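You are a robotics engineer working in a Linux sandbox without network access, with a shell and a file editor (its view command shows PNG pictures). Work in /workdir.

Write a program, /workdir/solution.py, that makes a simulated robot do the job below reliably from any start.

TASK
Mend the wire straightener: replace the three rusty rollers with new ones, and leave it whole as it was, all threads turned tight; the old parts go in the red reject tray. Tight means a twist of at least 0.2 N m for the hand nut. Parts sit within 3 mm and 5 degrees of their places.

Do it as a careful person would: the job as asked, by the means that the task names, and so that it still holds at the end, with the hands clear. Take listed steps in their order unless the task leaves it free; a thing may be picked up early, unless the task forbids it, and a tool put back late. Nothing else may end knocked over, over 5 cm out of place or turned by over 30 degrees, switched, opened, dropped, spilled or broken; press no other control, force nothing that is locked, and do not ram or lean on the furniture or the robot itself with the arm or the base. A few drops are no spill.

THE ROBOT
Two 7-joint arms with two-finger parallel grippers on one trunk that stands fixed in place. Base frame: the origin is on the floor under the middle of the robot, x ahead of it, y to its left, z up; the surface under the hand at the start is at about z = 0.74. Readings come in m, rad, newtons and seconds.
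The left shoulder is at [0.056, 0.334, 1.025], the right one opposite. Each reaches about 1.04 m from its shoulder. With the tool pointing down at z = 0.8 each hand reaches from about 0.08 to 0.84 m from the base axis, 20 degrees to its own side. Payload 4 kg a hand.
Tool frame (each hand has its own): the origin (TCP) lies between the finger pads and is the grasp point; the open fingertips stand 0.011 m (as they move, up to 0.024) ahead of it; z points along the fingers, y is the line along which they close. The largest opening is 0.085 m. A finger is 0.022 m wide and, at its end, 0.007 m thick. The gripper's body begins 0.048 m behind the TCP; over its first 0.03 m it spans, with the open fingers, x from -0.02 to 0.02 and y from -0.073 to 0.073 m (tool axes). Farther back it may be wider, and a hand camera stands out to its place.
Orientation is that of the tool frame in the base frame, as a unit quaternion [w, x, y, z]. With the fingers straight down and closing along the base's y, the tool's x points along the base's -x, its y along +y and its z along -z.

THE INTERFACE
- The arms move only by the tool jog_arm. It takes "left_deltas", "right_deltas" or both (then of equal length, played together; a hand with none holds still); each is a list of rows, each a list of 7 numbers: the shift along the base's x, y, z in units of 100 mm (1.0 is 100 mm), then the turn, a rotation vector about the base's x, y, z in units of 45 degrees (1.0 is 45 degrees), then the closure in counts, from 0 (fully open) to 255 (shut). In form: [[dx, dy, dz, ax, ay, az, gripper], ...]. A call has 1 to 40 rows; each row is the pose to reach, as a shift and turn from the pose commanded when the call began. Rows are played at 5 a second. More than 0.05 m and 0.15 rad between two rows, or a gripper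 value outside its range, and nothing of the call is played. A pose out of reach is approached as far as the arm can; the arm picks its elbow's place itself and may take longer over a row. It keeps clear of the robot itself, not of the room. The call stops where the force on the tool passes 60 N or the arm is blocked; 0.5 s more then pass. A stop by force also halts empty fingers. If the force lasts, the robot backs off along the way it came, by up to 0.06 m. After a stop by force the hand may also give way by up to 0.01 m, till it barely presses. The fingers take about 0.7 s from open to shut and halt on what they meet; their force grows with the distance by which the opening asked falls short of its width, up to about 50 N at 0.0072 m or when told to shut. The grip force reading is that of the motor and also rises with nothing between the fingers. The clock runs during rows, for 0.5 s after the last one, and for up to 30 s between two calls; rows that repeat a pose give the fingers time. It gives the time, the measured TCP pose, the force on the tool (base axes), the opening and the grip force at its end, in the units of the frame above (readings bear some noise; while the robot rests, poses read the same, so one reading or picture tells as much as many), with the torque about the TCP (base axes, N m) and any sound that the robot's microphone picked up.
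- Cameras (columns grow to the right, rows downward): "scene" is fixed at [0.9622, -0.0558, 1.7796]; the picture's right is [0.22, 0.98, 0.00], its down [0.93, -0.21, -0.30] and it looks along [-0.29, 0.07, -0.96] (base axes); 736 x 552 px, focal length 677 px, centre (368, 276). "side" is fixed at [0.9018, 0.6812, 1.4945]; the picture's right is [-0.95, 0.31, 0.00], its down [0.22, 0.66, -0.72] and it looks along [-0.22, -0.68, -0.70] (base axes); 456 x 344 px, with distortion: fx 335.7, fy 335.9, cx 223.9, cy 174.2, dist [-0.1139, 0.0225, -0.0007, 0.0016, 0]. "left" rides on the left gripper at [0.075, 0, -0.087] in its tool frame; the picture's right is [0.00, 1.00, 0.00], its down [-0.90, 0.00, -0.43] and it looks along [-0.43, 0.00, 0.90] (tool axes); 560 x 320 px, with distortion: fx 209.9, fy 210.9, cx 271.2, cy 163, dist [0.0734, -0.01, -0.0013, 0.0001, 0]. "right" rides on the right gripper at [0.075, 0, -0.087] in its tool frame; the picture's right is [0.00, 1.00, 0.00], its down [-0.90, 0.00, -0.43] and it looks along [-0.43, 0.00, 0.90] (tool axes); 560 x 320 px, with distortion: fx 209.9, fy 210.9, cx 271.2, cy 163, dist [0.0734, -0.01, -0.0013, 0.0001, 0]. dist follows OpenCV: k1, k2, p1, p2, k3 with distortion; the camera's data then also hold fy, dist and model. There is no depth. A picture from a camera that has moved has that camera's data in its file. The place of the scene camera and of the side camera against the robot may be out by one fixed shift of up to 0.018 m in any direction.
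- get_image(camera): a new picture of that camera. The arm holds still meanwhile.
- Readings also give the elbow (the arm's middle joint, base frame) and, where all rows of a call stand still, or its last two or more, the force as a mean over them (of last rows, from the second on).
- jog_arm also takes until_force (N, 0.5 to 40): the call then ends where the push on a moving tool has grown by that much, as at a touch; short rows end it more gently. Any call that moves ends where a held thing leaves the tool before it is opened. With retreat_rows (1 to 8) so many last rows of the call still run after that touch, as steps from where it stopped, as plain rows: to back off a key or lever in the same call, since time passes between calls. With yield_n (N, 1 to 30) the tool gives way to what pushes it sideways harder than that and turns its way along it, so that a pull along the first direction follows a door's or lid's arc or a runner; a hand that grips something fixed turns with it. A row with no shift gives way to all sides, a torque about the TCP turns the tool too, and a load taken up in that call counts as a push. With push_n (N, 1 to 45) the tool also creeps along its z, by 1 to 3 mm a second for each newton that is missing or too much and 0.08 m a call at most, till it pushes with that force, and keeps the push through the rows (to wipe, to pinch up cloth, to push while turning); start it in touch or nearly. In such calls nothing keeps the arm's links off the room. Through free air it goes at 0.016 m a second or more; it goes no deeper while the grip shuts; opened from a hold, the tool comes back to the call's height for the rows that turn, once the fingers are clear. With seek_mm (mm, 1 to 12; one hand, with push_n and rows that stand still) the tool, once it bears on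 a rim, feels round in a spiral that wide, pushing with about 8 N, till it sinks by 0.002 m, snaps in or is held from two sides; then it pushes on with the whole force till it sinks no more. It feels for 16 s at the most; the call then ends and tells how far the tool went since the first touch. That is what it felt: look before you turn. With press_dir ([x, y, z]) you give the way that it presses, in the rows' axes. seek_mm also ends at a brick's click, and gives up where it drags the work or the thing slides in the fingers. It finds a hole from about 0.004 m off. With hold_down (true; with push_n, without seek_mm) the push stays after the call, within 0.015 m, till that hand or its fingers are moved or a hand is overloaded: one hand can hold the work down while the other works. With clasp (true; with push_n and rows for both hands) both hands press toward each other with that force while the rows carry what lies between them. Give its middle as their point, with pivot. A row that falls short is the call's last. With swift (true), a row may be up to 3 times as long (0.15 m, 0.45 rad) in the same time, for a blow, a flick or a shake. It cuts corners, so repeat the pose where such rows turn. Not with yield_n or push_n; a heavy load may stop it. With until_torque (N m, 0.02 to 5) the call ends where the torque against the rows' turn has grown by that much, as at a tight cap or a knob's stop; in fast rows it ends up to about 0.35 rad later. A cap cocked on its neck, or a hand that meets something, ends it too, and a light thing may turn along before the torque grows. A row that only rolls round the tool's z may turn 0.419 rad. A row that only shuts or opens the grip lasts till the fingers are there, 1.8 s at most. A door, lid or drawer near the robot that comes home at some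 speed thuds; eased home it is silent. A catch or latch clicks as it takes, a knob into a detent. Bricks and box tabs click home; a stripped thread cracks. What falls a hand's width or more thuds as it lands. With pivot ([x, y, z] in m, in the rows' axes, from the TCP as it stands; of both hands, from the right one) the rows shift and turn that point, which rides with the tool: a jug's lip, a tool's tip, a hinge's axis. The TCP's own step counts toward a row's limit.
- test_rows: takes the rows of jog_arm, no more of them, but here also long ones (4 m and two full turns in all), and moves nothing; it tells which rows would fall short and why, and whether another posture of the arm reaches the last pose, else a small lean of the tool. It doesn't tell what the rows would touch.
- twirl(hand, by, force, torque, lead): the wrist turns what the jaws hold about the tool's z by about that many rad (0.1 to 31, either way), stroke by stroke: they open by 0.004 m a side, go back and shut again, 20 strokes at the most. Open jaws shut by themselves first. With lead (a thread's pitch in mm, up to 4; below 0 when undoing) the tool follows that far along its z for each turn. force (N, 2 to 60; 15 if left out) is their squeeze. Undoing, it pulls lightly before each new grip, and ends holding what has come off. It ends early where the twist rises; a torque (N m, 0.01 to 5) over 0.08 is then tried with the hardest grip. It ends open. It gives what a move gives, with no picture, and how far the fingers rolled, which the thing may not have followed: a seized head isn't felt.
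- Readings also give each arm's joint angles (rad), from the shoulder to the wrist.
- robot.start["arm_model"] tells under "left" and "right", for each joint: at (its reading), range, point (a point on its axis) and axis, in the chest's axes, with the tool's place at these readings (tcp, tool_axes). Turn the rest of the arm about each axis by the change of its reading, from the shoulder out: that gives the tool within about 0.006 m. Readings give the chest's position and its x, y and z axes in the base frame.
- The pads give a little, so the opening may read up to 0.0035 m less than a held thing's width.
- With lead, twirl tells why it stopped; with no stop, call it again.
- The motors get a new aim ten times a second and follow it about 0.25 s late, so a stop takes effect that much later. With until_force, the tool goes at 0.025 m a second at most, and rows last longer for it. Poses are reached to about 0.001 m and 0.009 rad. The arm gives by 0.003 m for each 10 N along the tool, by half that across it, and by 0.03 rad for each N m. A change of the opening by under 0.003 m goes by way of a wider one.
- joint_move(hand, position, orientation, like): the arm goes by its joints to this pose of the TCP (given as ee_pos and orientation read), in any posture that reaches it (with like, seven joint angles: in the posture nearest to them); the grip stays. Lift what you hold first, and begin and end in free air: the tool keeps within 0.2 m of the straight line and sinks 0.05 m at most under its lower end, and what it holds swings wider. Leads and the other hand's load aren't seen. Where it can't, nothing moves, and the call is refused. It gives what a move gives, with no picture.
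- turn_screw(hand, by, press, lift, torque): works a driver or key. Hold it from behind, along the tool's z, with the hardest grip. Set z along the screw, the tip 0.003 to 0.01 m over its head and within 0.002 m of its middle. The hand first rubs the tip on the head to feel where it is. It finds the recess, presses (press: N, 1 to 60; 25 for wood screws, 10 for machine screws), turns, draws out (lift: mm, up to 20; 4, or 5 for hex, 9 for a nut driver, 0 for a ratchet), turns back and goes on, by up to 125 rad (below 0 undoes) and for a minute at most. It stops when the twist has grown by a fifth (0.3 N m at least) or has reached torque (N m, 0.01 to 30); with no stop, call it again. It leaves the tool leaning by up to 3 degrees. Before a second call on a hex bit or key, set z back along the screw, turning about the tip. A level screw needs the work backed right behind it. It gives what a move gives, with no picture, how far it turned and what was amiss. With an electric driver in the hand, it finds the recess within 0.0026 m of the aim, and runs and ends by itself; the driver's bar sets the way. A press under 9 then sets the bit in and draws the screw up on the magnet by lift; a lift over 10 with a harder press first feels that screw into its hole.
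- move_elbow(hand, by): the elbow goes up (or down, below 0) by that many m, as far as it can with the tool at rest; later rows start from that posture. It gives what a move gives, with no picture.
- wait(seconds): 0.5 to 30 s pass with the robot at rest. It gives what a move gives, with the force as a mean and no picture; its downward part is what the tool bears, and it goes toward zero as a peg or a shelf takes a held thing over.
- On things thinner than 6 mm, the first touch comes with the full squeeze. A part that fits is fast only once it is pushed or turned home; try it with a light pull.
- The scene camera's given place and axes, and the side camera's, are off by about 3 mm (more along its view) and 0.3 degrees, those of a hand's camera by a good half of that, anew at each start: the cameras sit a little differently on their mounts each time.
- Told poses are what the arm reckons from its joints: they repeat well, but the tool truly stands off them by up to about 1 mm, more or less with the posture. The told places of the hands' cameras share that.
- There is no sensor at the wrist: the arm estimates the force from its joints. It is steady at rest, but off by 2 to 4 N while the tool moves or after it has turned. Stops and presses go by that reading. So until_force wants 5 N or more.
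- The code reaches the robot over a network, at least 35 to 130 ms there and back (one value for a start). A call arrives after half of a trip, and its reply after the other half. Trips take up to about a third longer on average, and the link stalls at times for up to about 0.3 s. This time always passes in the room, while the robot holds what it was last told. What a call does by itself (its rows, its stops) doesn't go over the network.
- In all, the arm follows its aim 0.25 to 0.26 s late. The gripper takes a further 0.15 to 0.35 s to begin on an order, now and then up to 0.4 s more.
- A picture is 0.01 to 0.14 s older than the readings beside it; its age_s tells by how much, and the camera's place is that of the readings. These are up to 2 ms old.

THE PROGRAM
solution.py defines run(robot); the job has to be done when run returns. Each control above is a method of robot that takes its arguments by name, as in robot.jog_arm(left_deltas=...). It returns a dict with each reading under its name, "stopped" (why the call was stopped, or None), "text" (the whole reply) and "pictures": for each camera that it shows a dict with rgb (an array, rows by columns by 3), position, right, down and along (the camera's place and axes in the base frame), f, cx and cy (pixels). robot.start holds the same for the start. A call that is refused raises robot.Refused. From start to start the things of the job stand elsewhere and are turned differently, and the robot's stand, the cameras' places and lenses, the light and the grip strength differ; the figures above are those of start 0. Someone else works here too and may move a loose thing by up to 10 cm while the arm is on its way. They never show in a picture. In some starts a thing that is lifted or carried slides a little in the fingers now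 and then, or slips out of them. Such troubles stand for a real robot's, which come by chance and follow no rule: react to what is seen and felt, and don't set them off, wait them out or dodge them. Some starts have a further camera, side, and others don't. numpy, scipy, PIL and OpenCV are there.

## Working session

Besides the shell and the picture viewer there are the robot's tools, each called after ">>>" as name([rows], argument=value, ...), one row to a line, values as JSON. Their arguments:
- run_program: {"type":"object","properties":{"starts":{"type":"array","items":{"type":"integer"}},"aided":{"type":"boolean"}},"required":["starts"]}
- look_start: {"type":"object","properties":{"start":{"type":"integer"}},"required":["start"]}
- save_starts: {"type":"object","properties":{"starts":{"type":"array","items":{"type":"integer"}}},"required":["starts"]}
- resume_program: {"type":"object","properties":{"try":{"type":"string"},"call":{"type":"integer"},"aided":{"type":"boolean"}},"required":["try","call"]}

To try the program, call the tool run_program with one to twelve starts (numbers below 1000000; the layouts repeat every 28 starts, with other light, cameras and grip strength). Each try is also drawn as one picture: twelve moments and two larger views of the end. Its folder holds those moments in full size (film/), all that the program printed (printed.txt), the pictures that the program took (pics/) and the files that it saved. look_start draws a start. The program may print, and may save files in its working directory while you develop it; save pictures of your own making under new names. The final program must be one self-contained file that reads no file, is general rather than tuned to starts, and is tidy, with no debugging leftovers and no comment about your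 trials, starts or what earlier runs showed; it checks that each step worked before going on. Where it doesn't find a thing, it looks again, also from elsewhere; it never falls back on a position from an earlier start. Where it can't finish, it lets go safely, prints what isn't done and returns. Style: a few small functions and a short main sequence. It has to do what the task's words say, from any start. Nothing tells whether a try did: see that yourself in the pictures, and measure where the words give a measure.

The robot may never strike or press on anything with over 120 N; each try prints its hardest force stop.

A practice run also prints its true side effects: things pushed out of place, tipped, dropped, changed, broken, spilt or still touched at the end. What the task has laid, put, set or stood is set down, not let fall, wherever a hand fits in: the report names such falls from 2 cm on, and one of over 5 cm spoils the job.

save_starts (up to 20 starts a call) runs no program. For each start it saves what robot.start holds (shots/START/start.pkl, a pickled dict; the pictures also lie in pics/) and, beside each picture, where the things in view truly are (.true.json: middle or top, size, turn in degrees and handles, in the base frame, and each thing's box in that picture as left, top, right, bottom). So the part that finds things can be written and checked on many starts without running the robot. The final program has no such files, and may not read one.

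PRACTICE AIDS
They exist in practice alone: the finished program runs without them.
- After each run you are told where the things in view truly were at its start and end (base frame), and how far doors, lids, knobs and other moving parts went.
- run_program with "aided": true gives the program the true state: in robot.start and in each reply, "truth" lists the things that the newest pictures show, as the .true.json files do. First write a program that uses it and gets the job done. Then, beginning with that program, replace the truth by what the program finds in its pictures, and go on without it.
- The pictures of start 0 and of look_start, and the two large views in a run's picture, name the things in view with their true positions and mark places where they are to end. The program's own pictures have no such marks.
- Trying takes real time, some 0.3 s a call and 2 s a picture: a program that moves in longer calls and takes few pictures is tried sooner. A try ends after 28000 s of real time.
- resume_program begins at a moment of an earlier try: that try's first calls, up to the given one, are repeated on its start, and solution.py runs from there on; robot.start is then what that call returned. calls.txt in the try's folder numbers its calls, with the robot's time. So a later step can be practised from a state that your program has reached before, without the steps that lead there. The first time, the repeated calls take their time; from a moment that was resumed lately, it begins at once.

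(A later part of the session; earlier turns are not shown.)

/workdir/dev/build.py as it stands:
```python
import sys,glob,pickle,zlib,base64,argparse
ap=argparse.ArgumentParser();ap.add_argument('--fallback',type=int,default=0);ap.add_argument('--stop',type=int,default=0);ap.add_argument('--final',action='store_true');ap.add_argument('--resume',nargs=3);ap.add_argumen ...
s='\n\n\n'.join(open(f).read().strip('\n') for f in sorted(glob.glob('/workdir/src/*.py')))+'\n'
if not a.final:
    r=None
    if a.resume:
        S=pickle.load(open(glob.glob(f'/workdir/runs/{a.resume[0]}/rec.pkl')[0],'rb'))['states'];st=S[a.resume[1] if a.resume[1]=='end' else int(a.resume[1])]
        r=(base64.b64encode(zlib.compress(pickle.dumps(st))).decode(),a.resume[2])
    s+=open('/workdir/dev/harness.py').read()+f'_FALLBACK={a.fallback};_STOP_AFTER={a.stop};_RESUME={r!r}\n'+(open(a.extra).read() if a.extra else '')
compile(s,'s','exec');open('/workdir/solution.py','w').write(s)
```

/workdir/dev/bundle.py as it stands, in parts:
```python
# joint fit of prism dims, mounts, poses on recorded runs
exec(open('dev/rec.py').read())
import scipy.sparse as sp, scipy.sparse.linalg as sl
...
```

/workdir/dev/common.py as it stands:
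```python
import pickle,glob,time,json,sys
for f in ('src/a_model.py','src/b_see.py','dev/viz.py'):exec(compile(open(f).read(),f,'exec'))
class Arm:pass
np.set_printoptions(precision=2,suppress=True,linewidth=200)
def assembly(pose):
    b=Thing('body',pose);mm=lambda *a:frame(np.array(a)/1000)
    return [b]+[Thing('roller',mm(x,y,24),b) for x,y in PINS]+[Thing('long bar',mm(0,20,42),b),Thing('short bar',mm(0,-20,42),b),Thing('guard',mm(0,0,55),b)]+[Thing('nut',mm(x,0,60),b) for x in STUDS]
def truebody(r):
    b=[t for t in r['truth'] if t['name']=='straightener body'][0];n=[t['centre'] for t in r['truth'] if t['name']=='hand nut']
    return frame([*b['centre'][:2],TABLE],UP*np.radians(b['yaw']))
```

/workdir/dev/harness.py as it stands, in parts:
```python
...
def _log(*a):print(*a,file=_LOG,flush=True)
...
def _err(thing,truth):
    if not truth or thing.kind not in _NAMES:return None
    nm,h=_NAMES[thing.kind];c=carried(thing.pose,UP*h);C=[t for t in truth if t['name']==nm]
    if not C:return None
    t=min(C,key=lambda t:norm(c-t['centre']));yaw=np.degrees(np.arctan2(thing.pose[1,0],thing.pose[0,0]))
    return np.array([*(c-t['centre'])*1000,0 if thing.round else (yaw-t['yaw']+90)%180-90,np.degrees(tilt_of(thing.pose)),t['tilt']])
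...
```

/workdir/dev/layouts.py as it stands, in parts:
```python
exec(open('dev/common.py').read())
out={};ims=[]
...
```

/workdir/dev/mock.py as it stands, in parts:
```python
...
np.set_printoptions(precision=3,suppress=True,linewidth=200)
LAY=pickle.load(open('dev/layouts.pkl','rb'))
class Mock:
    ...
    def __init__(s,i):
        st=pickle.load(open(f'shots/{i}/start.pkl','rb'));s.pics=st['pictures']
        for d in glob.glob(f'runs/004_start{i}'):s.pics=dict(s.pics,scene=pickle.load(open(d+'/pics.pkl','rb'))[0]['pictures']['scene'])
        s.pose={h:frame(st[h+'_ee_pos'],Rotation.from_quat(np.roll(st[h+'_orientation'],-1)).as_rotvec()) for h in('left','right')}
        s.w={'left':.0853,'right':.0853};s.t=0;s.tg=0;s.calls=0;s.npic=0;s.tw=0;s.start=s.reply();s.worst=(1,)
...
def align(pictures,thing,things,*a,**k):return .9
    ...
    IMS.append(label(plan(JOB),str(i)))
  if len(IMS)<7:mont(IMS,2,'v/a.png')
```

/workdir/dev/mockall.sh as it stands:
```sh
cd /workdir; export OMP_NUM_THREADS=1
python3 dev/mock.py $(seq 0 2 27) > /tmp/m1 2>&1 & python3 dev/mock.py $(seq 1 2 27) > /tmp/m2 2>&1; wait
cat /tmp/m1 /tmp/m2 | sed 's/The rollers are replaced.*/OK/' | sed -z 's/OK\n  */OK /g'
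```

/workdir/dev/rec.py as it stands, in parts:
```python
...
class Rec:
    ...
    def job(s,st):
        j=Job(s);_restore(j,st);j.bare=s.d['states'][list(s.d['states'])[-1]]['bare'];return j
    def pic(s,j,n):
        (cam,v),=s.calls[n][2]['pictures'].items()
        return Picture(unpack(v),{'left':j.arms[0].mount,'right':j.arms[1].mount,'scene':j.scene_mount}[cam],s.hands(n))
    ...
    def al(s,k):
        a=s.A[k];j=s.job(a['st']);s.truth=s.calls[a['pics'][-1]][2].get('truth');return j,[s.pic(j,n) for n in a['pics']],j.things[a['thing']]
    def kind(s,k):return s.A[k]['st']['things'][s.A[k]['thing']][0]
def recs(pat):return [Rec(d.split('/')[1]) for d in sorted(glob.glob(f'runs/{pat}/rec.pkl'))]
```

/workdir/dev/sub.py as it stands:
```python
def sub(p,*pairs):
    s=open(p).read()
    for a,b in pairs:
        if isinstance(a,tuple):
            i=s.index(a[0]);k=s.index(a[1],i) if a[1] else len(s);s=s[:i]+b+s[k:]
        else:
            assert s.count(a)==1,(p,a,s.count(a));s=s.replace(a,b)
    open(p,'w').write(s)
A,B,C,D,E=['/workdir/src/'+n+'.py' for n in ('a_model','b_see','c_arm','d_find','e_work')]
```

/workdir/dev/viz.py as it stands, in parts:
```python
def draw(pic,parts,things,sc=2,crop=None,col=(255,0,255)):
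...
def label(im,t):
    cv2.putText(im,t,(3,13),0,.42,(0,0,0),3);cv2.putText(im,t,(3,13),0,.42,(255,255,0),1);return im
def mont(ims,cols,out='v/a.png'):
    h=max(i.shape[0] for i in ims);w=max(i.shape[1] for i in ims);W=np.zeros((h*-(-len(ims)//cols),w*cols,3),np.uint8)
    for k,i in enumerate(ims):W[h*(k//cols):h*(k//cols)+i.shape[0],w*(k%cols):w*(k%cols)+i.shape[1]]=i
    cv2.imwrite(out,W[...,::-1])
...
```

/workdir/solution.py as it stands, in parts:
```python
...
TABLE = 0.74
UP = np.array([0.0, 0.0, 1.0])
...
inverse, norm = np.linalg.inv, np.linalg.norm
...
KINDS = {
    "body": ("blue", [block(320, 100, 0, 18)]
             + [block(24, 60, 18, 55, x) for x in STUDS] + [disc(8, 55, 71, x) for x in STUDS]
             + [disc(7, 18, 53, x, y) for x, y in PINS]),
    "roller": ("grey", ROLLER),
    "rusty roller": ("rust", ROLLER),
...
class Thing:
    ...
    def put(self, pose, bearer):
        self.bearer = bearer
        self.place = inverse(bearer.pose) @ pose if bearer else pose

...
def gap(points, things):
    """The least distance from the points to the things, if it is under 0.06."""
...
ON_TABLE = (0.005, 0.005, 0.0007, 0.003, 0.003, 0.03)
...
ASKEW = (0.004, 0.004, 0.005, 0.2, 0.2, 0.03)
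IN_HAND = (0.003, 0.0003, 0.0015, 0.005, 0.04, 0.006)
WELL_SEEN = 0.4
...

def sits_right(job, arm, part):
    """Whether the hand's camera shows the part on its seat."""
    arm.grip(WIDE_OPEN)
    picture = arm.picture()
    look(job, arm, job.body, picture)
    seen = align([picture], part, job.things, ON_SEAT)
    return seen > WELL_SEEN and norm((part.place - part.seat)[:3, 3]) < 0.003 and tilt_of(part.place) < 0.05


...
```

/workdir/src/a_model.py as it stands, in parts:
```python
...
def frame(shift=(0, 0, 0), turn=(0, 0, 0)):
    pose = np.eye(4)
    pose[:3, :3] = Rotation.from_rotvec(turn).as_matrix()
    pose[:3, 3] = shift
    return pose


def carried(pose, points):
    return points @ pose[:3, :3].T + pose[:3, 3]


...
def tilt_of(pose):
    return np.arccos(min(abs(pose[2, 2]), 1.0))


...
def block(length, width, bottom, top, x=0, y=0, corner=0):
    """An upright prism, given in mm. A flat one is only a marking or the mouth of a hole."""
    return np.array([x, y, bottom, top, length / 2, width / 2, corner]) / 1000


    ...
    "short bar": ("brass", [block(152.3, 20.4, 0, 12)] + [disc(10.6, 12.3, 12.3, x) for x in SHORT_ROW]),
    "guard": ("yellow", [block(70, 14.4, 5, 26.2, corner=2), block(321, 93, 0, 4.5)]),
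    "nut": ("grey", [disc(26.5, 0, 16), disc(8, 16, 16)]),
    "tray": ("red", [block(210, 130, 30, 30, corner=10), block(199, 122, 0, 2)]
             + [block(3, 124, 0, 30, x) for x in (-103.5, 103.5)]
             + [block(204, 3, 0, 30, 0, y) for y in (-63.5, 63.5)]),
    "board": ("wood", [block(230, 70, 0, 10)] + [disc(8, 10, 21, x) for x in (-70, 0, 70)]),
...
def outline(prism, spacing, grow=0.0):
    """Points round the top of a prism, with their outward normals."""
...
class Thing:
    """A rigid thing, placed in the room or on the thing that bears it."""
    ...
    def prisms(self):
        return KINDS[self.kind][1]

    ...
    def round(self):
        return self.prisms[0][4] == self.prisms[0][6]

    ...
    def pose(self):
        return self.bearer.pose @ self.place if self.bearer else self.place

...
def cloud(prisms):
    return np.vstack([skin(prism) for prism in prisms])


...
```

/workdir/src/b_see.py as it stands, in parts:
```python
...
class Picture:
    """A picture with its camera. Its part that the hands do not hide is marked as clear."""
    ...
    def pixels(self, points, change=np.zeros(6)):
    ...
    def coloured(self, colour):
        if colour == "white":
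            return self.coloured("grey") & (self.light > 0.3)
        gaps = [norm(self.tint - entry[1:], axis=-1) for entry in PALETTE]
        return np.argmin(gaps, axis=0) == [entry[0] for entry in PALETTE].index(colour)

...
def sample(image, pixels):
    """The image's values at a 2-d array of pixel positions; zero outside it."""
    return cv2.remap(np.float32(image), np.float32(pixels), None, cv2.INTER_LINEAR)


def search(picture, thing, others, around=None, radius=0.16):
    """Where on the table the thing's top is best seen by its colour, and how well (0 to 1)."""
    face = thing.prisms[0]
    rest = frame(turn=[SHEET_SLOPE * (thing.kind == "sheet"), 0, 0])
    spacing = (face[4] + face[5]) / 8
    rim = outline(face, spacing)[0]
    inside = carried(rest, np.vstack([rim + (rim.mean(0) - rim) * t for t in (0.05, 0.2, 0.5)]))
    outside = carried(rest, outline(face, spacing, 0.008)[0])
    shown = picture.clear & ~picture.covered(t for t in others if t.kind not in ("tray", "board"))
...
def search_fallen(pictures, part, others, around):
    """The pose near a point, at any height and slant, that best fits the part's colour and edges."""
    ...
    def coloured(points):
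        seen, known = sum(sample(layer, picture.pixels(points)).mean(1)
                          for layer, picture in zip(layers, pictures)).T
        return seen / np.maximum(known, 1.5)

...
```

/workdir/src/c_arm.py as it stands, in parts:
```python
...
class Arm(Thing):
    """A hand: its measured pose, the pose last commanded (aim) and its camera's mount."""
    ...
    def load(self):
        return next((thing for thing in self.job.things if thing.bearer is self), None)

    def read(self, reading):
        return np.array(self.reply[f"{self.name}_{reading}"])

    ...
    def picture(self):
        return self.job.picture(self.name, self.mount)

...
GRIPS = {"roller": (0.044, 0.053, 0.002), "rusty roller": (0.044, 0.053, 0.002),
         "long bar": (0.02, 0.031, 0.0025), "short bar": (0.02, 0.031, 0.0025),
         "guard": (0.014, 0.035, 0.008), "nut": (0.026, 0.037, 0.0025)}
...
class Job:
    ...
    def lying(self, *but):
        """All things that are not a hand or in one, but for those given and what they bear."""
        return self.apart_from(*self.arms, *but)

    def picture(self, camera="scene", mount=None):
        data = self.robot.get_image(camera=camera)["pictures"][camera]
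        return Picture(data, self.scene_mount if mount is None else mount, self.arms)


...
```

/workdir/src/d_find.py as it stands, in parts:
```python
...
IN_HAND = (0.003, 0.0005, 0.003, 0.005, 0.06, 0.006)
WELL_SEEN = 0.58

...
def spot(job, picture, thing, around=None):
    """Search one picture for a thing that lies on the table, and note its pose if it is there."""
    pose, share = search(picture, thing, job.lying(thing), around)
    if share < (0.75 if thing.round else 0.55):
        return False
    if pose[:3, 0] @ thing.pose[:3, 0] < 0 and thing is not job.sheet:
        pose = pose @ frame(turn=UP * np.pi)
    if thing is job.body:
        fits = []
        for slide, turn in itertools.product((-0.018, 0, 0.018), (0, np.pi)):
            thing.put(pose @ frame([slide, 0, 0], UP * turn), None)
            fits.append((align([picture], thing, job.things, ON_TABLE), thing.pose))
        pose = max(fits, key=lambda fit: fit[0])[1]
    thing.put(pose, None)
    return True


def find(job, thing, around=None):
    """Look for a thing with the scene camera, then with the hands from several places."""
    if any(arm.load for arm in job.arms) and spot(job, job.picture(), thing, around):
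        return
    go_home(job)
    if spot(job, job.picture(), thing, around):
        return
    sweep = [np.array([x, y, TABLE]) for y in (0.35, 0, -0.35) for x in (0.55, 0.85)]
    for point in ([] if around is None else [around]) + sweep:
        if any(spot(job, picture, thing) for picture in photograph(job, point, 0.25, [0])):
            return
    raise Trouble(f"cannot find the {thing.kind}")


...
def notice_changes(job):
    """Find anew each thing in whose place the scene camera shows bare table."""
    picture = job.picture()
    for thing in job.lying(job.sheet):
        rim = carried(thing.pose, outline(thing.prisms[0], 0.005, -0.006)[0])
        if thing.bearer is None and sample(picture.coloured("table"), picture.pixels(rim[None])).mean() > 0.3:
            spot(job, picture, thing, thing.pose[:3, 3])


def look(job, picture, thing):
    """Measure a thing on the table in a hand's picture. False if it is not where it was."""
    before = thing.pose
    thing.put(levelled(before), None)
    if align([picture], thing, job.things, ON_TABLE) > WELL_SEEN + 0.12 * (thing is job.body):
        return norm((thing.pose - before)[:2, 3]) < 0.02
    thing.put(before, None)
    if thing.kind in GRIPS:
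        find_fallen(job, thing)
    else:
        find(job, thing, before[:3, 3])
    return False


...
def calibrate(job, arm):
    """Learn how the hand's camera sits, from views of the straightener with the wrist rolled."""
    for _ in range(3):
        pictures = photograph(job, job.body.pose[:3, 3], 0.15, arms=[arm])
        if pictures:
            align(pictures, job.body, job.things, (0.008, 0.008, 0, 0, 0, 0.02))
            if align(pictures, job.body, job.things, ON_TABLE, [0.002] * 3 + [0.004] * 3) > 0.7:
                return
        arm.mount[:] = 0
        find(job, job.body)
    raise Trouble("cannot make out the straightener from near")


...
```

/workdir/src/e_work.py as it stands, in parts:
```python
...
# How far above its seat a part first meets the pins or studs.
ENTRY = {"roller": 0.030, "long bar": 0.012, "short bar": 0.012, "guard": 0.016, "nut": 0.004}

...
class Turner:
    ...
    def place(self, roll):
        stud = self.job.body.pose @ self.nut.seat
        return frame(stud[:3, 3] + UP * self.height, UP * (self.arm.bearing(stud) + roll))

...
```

```bash
cd /workdir; python3 - <<'EOF'
exec(open('/workdir/dev/sub.py').read())
sub(E,('ENTRY = {"roller": 0.030, "long bar": 0.012, "short bar": 0.012, "guard": 0.016, "nut": 0.004}','ENTRY = {"roller": 0.030, "rusty roller": 0.030, "long bar": 0.012, "short bar": 0.012,\n         "guard": 0.016, "nut": 0.004}'))
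sub(A,('[block(70, 14.4, 5, 26.2, corner=2), block(321, 93, 0, 4.5)]','[block(70, 14.4, 6, top, corner=2) for top in (26.2, 6)] + [block(321, 93, 0, 4.5)]'))
sub(B,('def search(picture','''def misfit(picture, thing):
    """The share of the thing's rim at which it is seen to fall short or to go on."""
    inside, outside = (outline(thing.prisms[0], 0.005, grow)[0] for grow in (-0.006, 0.008))

    def shows(colour, points):
        return sample(picture.coloured(colour), picture.pixels(carried(thing.pose, points[None])))

    colour = KINDS[thing.kind][0]
    return shows("table", inside).mean() + np.mean(shows(colour, outside) * shows(colour, outside * [1, 1, 0]))


def search(picture'''))
EOF
cat > t.py <<'EOF'
exec(open('dev/rec.py').read())
from collections import defaultdict
G=defaultdict(list);W=defaultdict(list);rg=np.random.default_rng(1);ims=[]
for R in recs('008_*'):
  for k,a in enumerate(R.A):
    w=a['who'].split('<')[0]
    if not(w=='look' or (R.kind(k)=='guard' and w!='sits_right')):continue
    j,p,t=R.al(k);q=align(p,t,j.things,ON_TABLE if w=='look' else IN_HAND)
    if t.kind=='guard':print(w,'%.2f'%q,_err(t,R.truth))
    if t.kind=='tray' and q<.65:ims.append(label(draw(p[0],[t],j.things,sc=1.2),'%.2f'%q))
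    if w=='look':
        P=t.pose;G[t.kind].append(misfit(p[0],t))
        if t.round:continue
        for d in (-.062,-.03,.03,.062):t.put(P@frame([d,0,0]),None);W[t.kind].append(misfit(p[0],t))
  j=R.job(R.d['states'][22]);p=R.pic(j,6);print('scene',np.array([misfit(p,t) for t in [j.body,j.tray,j.board]+j.spares]))
R=Rec('008_start1');j=R.job(R.d['states'][214]);p=R.pic(j,240);print([(t.kind,round(float(misfit(p,t)),2)) for t in j.lying() if not t.bearer])
for k,v in G.items():print('right',k,np.sort(v)[-8:])
for k,v in W.items():print('wrong',k,np.percentile(v,[0,5,10,25,50]))
if ims:mont(ims,2)
EOF
OMP_NUM_THREADS=1 python3 dev/mock.py 1 9 27 > /tmp/m1 2>&1 & OMP_NUM_THREADS=1 python3 t.py; wait; cat /tmp/m1
```

```text
set_down 0.62 [-0.52  0.57  0.32  0.15  0.88  0.  ]
scene [0. 0. 0. 0. 0. 0.]
set_down 0.62 [-0.22  2.15  0.65  0.25  0.99  0.  ]
scene [0. 0. 0. 0. 0. 0.]
set_down 0.64 [-0.3  -0.25  1.47  0.51  0.79  0.  ]
look 0.72 [ 0.15 -0.    1.05  0.49  0.15  0.  ]
slide_on 0.71 [-0.26 -0.84  0.01  0.07  1.41  0.  ]
scene [0.   0.13 0.   0.   0.   0.  ]
set_down 0.65 [-1.24 -0.09 -0.91  0.22  0.91  0.  ]
scene [0. 0. 0. 0. 0. 0.]
[('body', 0.0), ('tray', 0.2), ('board', 0.0), ('sheet', 0.01), ('long bar', 0.0), ('short bar', 0.0), ('guard', 0.0), ('nut', 0.0), ('nut', 0.0), ('roller', 1.0), ('roller', 0.0)]
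right body [0.05 0.06 0.06 0.06 0.06 0.06 0.06 0.1 ]
right tray [0.   0.   0.01 0.04 0.14 0.15]
right roller [0.   0.   0.   0.   0.   0.   0.01]
right long bar [0.]
right short bar [0.]
right guard [0.]
right nut [0. 0.]
wrong body [0.   0.01 0.01 0.06 0.11]
wrong tray [0.03 0.04 0.04 0.12 0.17]
wrong long bar [0.06 0.07 0.07 0.08 0.12]
wrong short bar [0.16 0.17 0.18 0.2  0.25]
wrong guard [0.47 0.48 0.49 0.51 0.7 ]
1 The rollers are replaced and the straightener is whole and tight.
   sim 739 grip 315 calls 344 pics 67 cpu 99 Nr0.0/5.6 Nl0.0/5.6 gu lo sh ru ru ru:l0.2 ro ro ro:r0.2 lo sh gu Nr0.0/5.6 nu Nl0.0/5.6 nu
9 The rollers are replaced and the straightener is whole and tight.
   sim 851 grip 376 calls 406 pics 62 cpu 78 Nr0.5/2.2 Nr0.0/5.6 gu lo sh ru ru:r0.2 ru:l0.3 ro ro ro lo sh gu Nr0.5/2.2 nu:r0.5 Nr0.0/5.6 nu
27 The rollers are replaced and the straightener is whole and tight.
   sim 727 grip 304 calls 335 pics 64 cpu 75 Nl0.0/5.6 Nr0.0/5.6 gu lo sh ru ru:l0.2 ru:r0.2 ro ro ro:l0.2 lo sh gu Nl0.0/5.6 nu Nr0.0/5.6 nu
```

View /workdir/v/a.png

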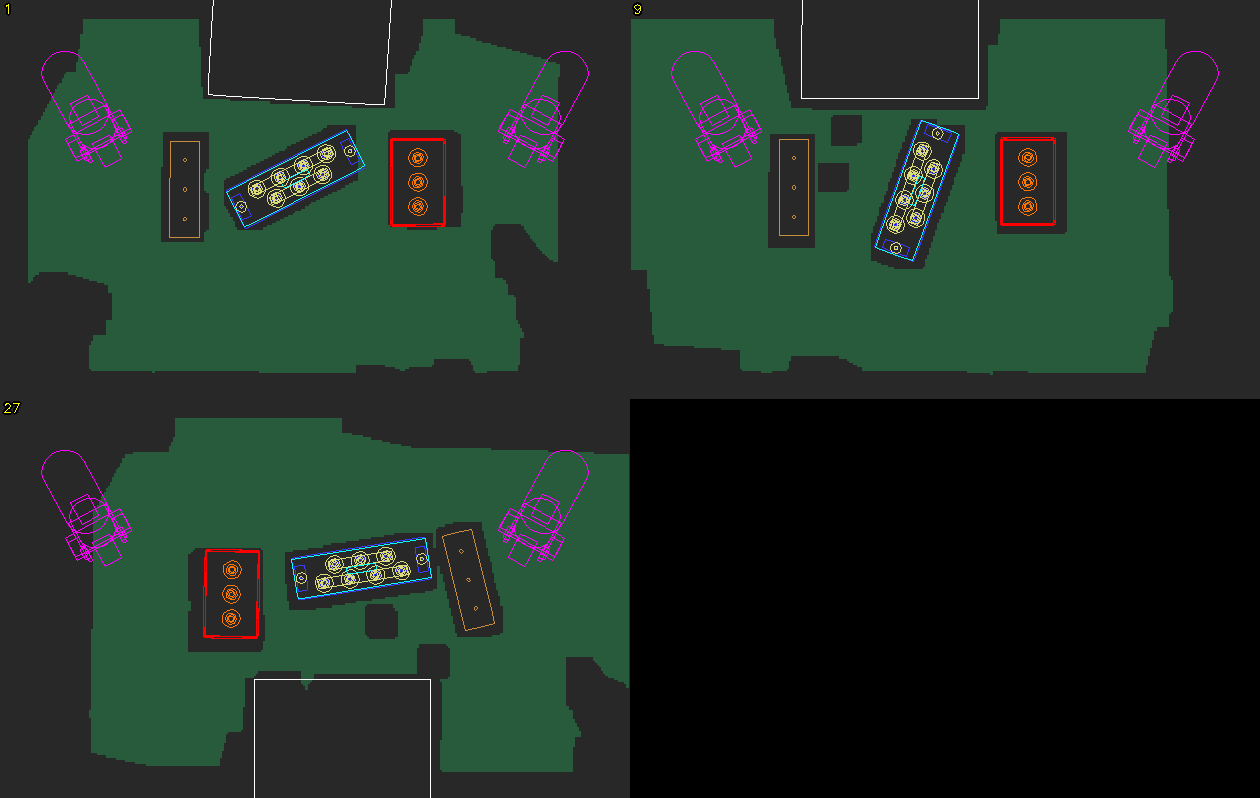

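```bash
cd /workdir; sed -i "s#mont(IMS,2,'v/a.png')#mont(IMS,2,'v/m.png')#" dev/mock.py; cat > t.py <<'EOF'
exec(open('dev/common.py').read())
L=pickle.load(open('dev/layouts.pkl','rb'));ims=[]
for i in list(range(0,40,3))+[1,8]:
    data=pickle.load(open(f'shots/{i}/start.pkl','rb'))['pictures']['scene'];l=L[i%28]
    pic=Picture(data,np.zeros(6),[]);tr=json.load(open(glob.glob(f'shots/{i}/pics/*scene.true.json')[0]))['things'];T=assembly(truebody({'truth':tr}));align([pic],T[0],T,np.zeros(6),[0.01]*3+[0.003]*3)
    t=Thing('tray',np.eye(4));t.put(search(pic,t,T)[0],None)
    g=np.stack(np.meshgrid(np.arange(-.14,.14,.001),np.arange(-.1,.1,.001),[.03]),-1)[:,:,0]
    im=np.uint8(sample(data['rgb'],pic.pixels(carried(t.pose,g))));cv2.rectangle(im,(35,35),(245,165),(0,255,255),1);ims.append(label(im,str(i)))
mont(ims,4)
EOF
python3 t.py
```

```text
(no output)
```

View /workdir/v/a.png

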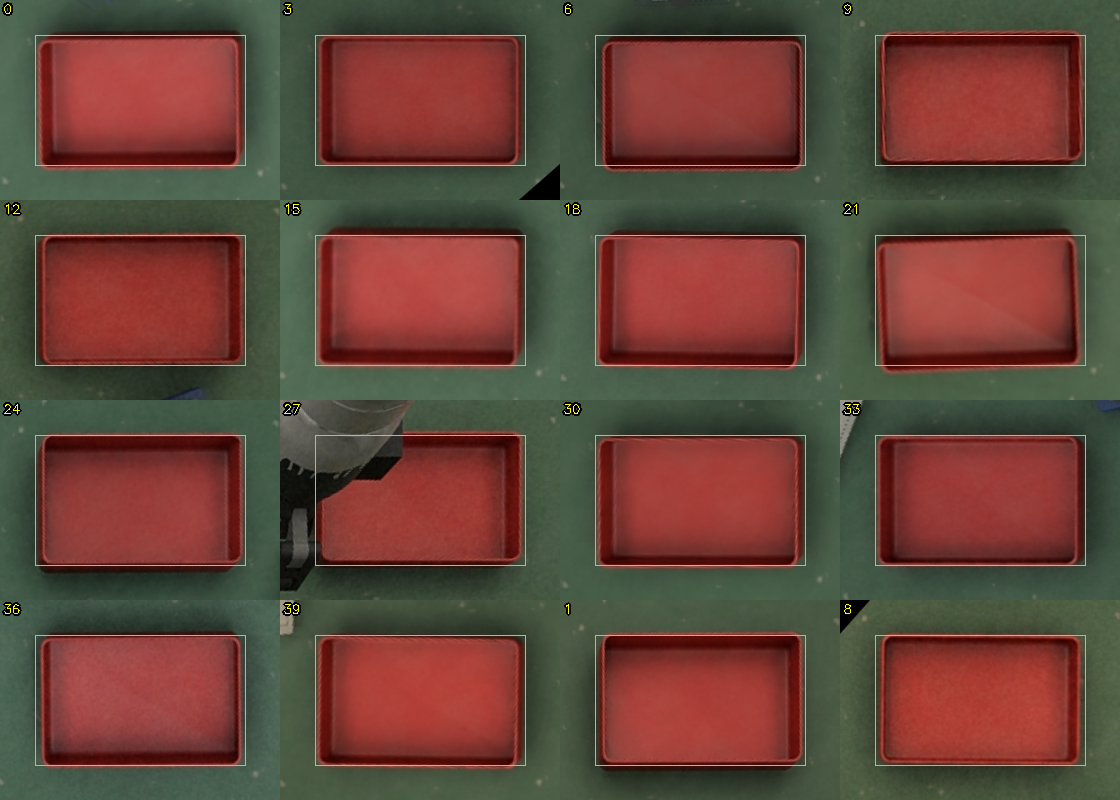

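```bash
cd /workdir; python3 - <<'EOF'
exec(open('/workdir/dev/sub.py').read())
sub(A,('block(210, 130, 30, 30, corner=10), block(199, 122, 0, 2)','block(200, 130, 30, 30, corner=10), block(191, 121, 0, 3)'),('(-103.5, 103.5)','(-98.5, 98.5)'),('block(204, 3,','block(194, 3,'))
sub(D,(('    if thing is job.body:\n        fits','def find('),'''    guesses = itertools.product((0, -0.018, 0.018), (0, np.pi)) if thing is job.body else [(0, 0)]
    fits = [(0, pose)]
    for slide, turn in [] if thing is job.sheet else guesses:
        thing.put(pose @ frame([slide, 0, 0], UP * turn), None)
        fits.append((align([picture], thing, job.things, ON_TABLE), thing.pose))
    thing.put(max(fits, key=lambda fit: fit[0])[1], None)
    return True


'''),
(('    """Find anew each thing in whose','def look('),'''    """Find anew each thing that the scene camera does not show in its place."""
    picture = job.picture()
    for thing in job.lying(job.sheet):
        if thing.bearer is None and tilt_of(thing.pose) < 0.5 and misfit(picture, thing) > 0.12:
            spot(job, picture, thing, thing.pose[:3, 3])


'''),
('''    if align([picture], thing, job.things, ON_TABLE) > WELL_SEEN + 0.12 * (thing is job.body):
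''','''    seen = align([picture], thing, job.things, ON_TABLE)
    if seen > (BODY_SEEN if thing is job.body else WELL_SEEN) and misfit(picture, thing) < 0.18:
'''),('[0.004] * 3) > 0.7','[0.004] * 3) > BODY_SEEN'),
('WELL_SEEN = 0.58','WELL_SEEN, BODY_SEEN = 0.54, 0.68      # shares of a thing\'s edges that must be found'))
EOF
cat > dev/drops.py <<'EOF'
_play=Arm.play;_DR=np.random.default_rng(int(_tm.time()*1e3)%100000);_DONE={}
def _dplay(s,poses,**o):
    part=s.load;k=_H.get('k',0)
    if part and not o and len(poses)>1 and _DONE.get(k,0)<_NDROP and _DR.random()<.4:
        job=s.job;g=[gap(carried(p@part.place,cloud(part.prisms[:1])*[1,1,0])*[1,1,0]+UP*(TABLE+.002),job.lying()) for p in poses]
        w=np.where(np.array(g)<0,10.,1.);i=_DR.choice(len(poses),p=w/w.sum())
        if min(g)<0 or _DR.random()<.15:
            _DONE[k]=_DONE.get(k,0)+1;_play(s,poses[:i+1]);_log('== DROP STEP',part.kind,carried(inverse(job.body.pose),part.pose[:3,3])*1000)
            s.opening=GRIPS[part.kind][0]+.007;_play(s,[s.aim])
    return _play(s,poses,**o)
Arm.play=_dplay;_NDROP=1
EOF
python3 dev/layouts.py | cut -c1-130 | awk 'NR%4==0'; python3 dev/build.py --stop 14 --extra dev/drops.py; (bash dev/mockall.sh > /tmp/mockall.txt 2>&1 &)
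cat > t.py <<'EOF'
exec(open('dev/rec.py').read())
R=Rec('008_start1');j,p,t=R.al(37);t0=time.time()
t.put(search_fallen(p,t,j.lying(t),t.pose[:3,3]+.04),None);print(_err(t,R.truth),time.time()-t0)
j,p,_=R.al(9);align(p,j.body,j.things,ON_TABLE,[.002]*3+[.004]*3)
for t in j.nuts+j.bars+[j.guard]:
    P=t.pose;t.put(search_fallen(p,t,j.lying(t),t.pose[:3,3]+.04),None);print(t.kind,_err(t,R.truth),align(p,t,j.things,np.multiply(ASKEW,.4)),_err(t,R.truth));t.put(P,j.body)
EOF
python3 t.py
```

```text
3 body 0.74 q 0.81/0.52 e [-10.  -4.] 0.3 0.82 [ 6.  8. -1.] sh 0.71 tr 1.00 bo 1.00 ro 1.00/3 ro 0.99/1 ro 0.99/2 ro 0.53/269 [0.
7 body 0.61 q 0.58/0.39 e [37.  3.] -179.6 0.81 [-4. -1. 10.] sh 0.68 tr 1.00 bo 1.00 ro 1.00/1 ro 1.00/3 ro 0.98/2 ro 0.59/161 [ 
11 body 0.74 q 0.84/0.61 e [ 4. -7.] 0.3 0.85 [-5. -6. -4.] sh 0.91 tr 1.00 bo 0.94 ro 1.00/2 ro 1.00/1 ro 1.00/1 ro 0.20/786 [0.5
15 body 0.72 q 0.81/0.57 e [ 1. -0.] -0.2 0.81 [-1.  1. -1.] sh 0.87 tr 1.00 bo 0.90 ro 1.00/1 ro 1.00/1 ro 1.00/1 ro 0.47/734 [ 0
19 body 0.76 q 0.84/0.59 e [6. 1.] 0.5 0.84 [-5.  5.  1.] sh 0.76 tr 1.00 bo 0.99 ro 1.00/1 ro 1.00/1 ro 1.00/0 ro 0.64/654 [ 0.43
23 body 0.75 q 0.80/0.51 e [6. 3.] 0.3 0.80 [-6.  2.  0.] sh 0.79 tr 1.00 bo 0.96 ro 1.00/4 ro 1.00/1 ro 1.00/2 ro 0.54/485 [0.43 
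27 body 0.74 q 0.87/0.67 e [ 1. -3.] -0.1 0.87 [-2. -2.  1.] sh 0.91 tr 1.00 bo 0.89 ro 1.00/2 ro 1.00/2 ro 1.00/5 ro 0.31/718 [0.
[ 0.05 -1.11 -0.25  0.   15.15 15.  ] 2.1414530277252197
nut [ -3.66 -80.66 -50.12   0.    27.84   0.  ] 0.7065059322294311 [ -3.67 -80.46 -50.34   0.    26.94   0.  ]
nut [ 0.53 -2.03  1.92  0.    0.47  0.  ] 0.8983437870098459 [ 0.01 -1.5   1.39  0.    0.46  0.  ]
long bar [ 5.94 -2.52  9.05  3.86  4.03  0.  ] 0.5018532454525061 [ 5.16 -0.23 10.06  3.31  9.1   0.  ]
short bar [-3.16  7.5   1.64  0.6   7.6   0.  ] 0.6799826350129147 [-4.37  9.06  0.75  0.63  1.76  0.  ]
guard [ 0.03 -0.02  1.95 -0.66  2.98  0.  ] 0.7238769804237173 [-0.49 -0.6   0.86  0.55  0.08  0.  ]
```

```bash
cd /workdir && cat /tmp/mockall.txt | tail -40 && wc -l src/*.py solution.py
```

```text
   185 src/a_model.py
   244 src/b_see.py
   291 src/c_arm.py
   174 src/d_find.py
   341 src/e_work.py
  1338 solution.py
  2573 total
```

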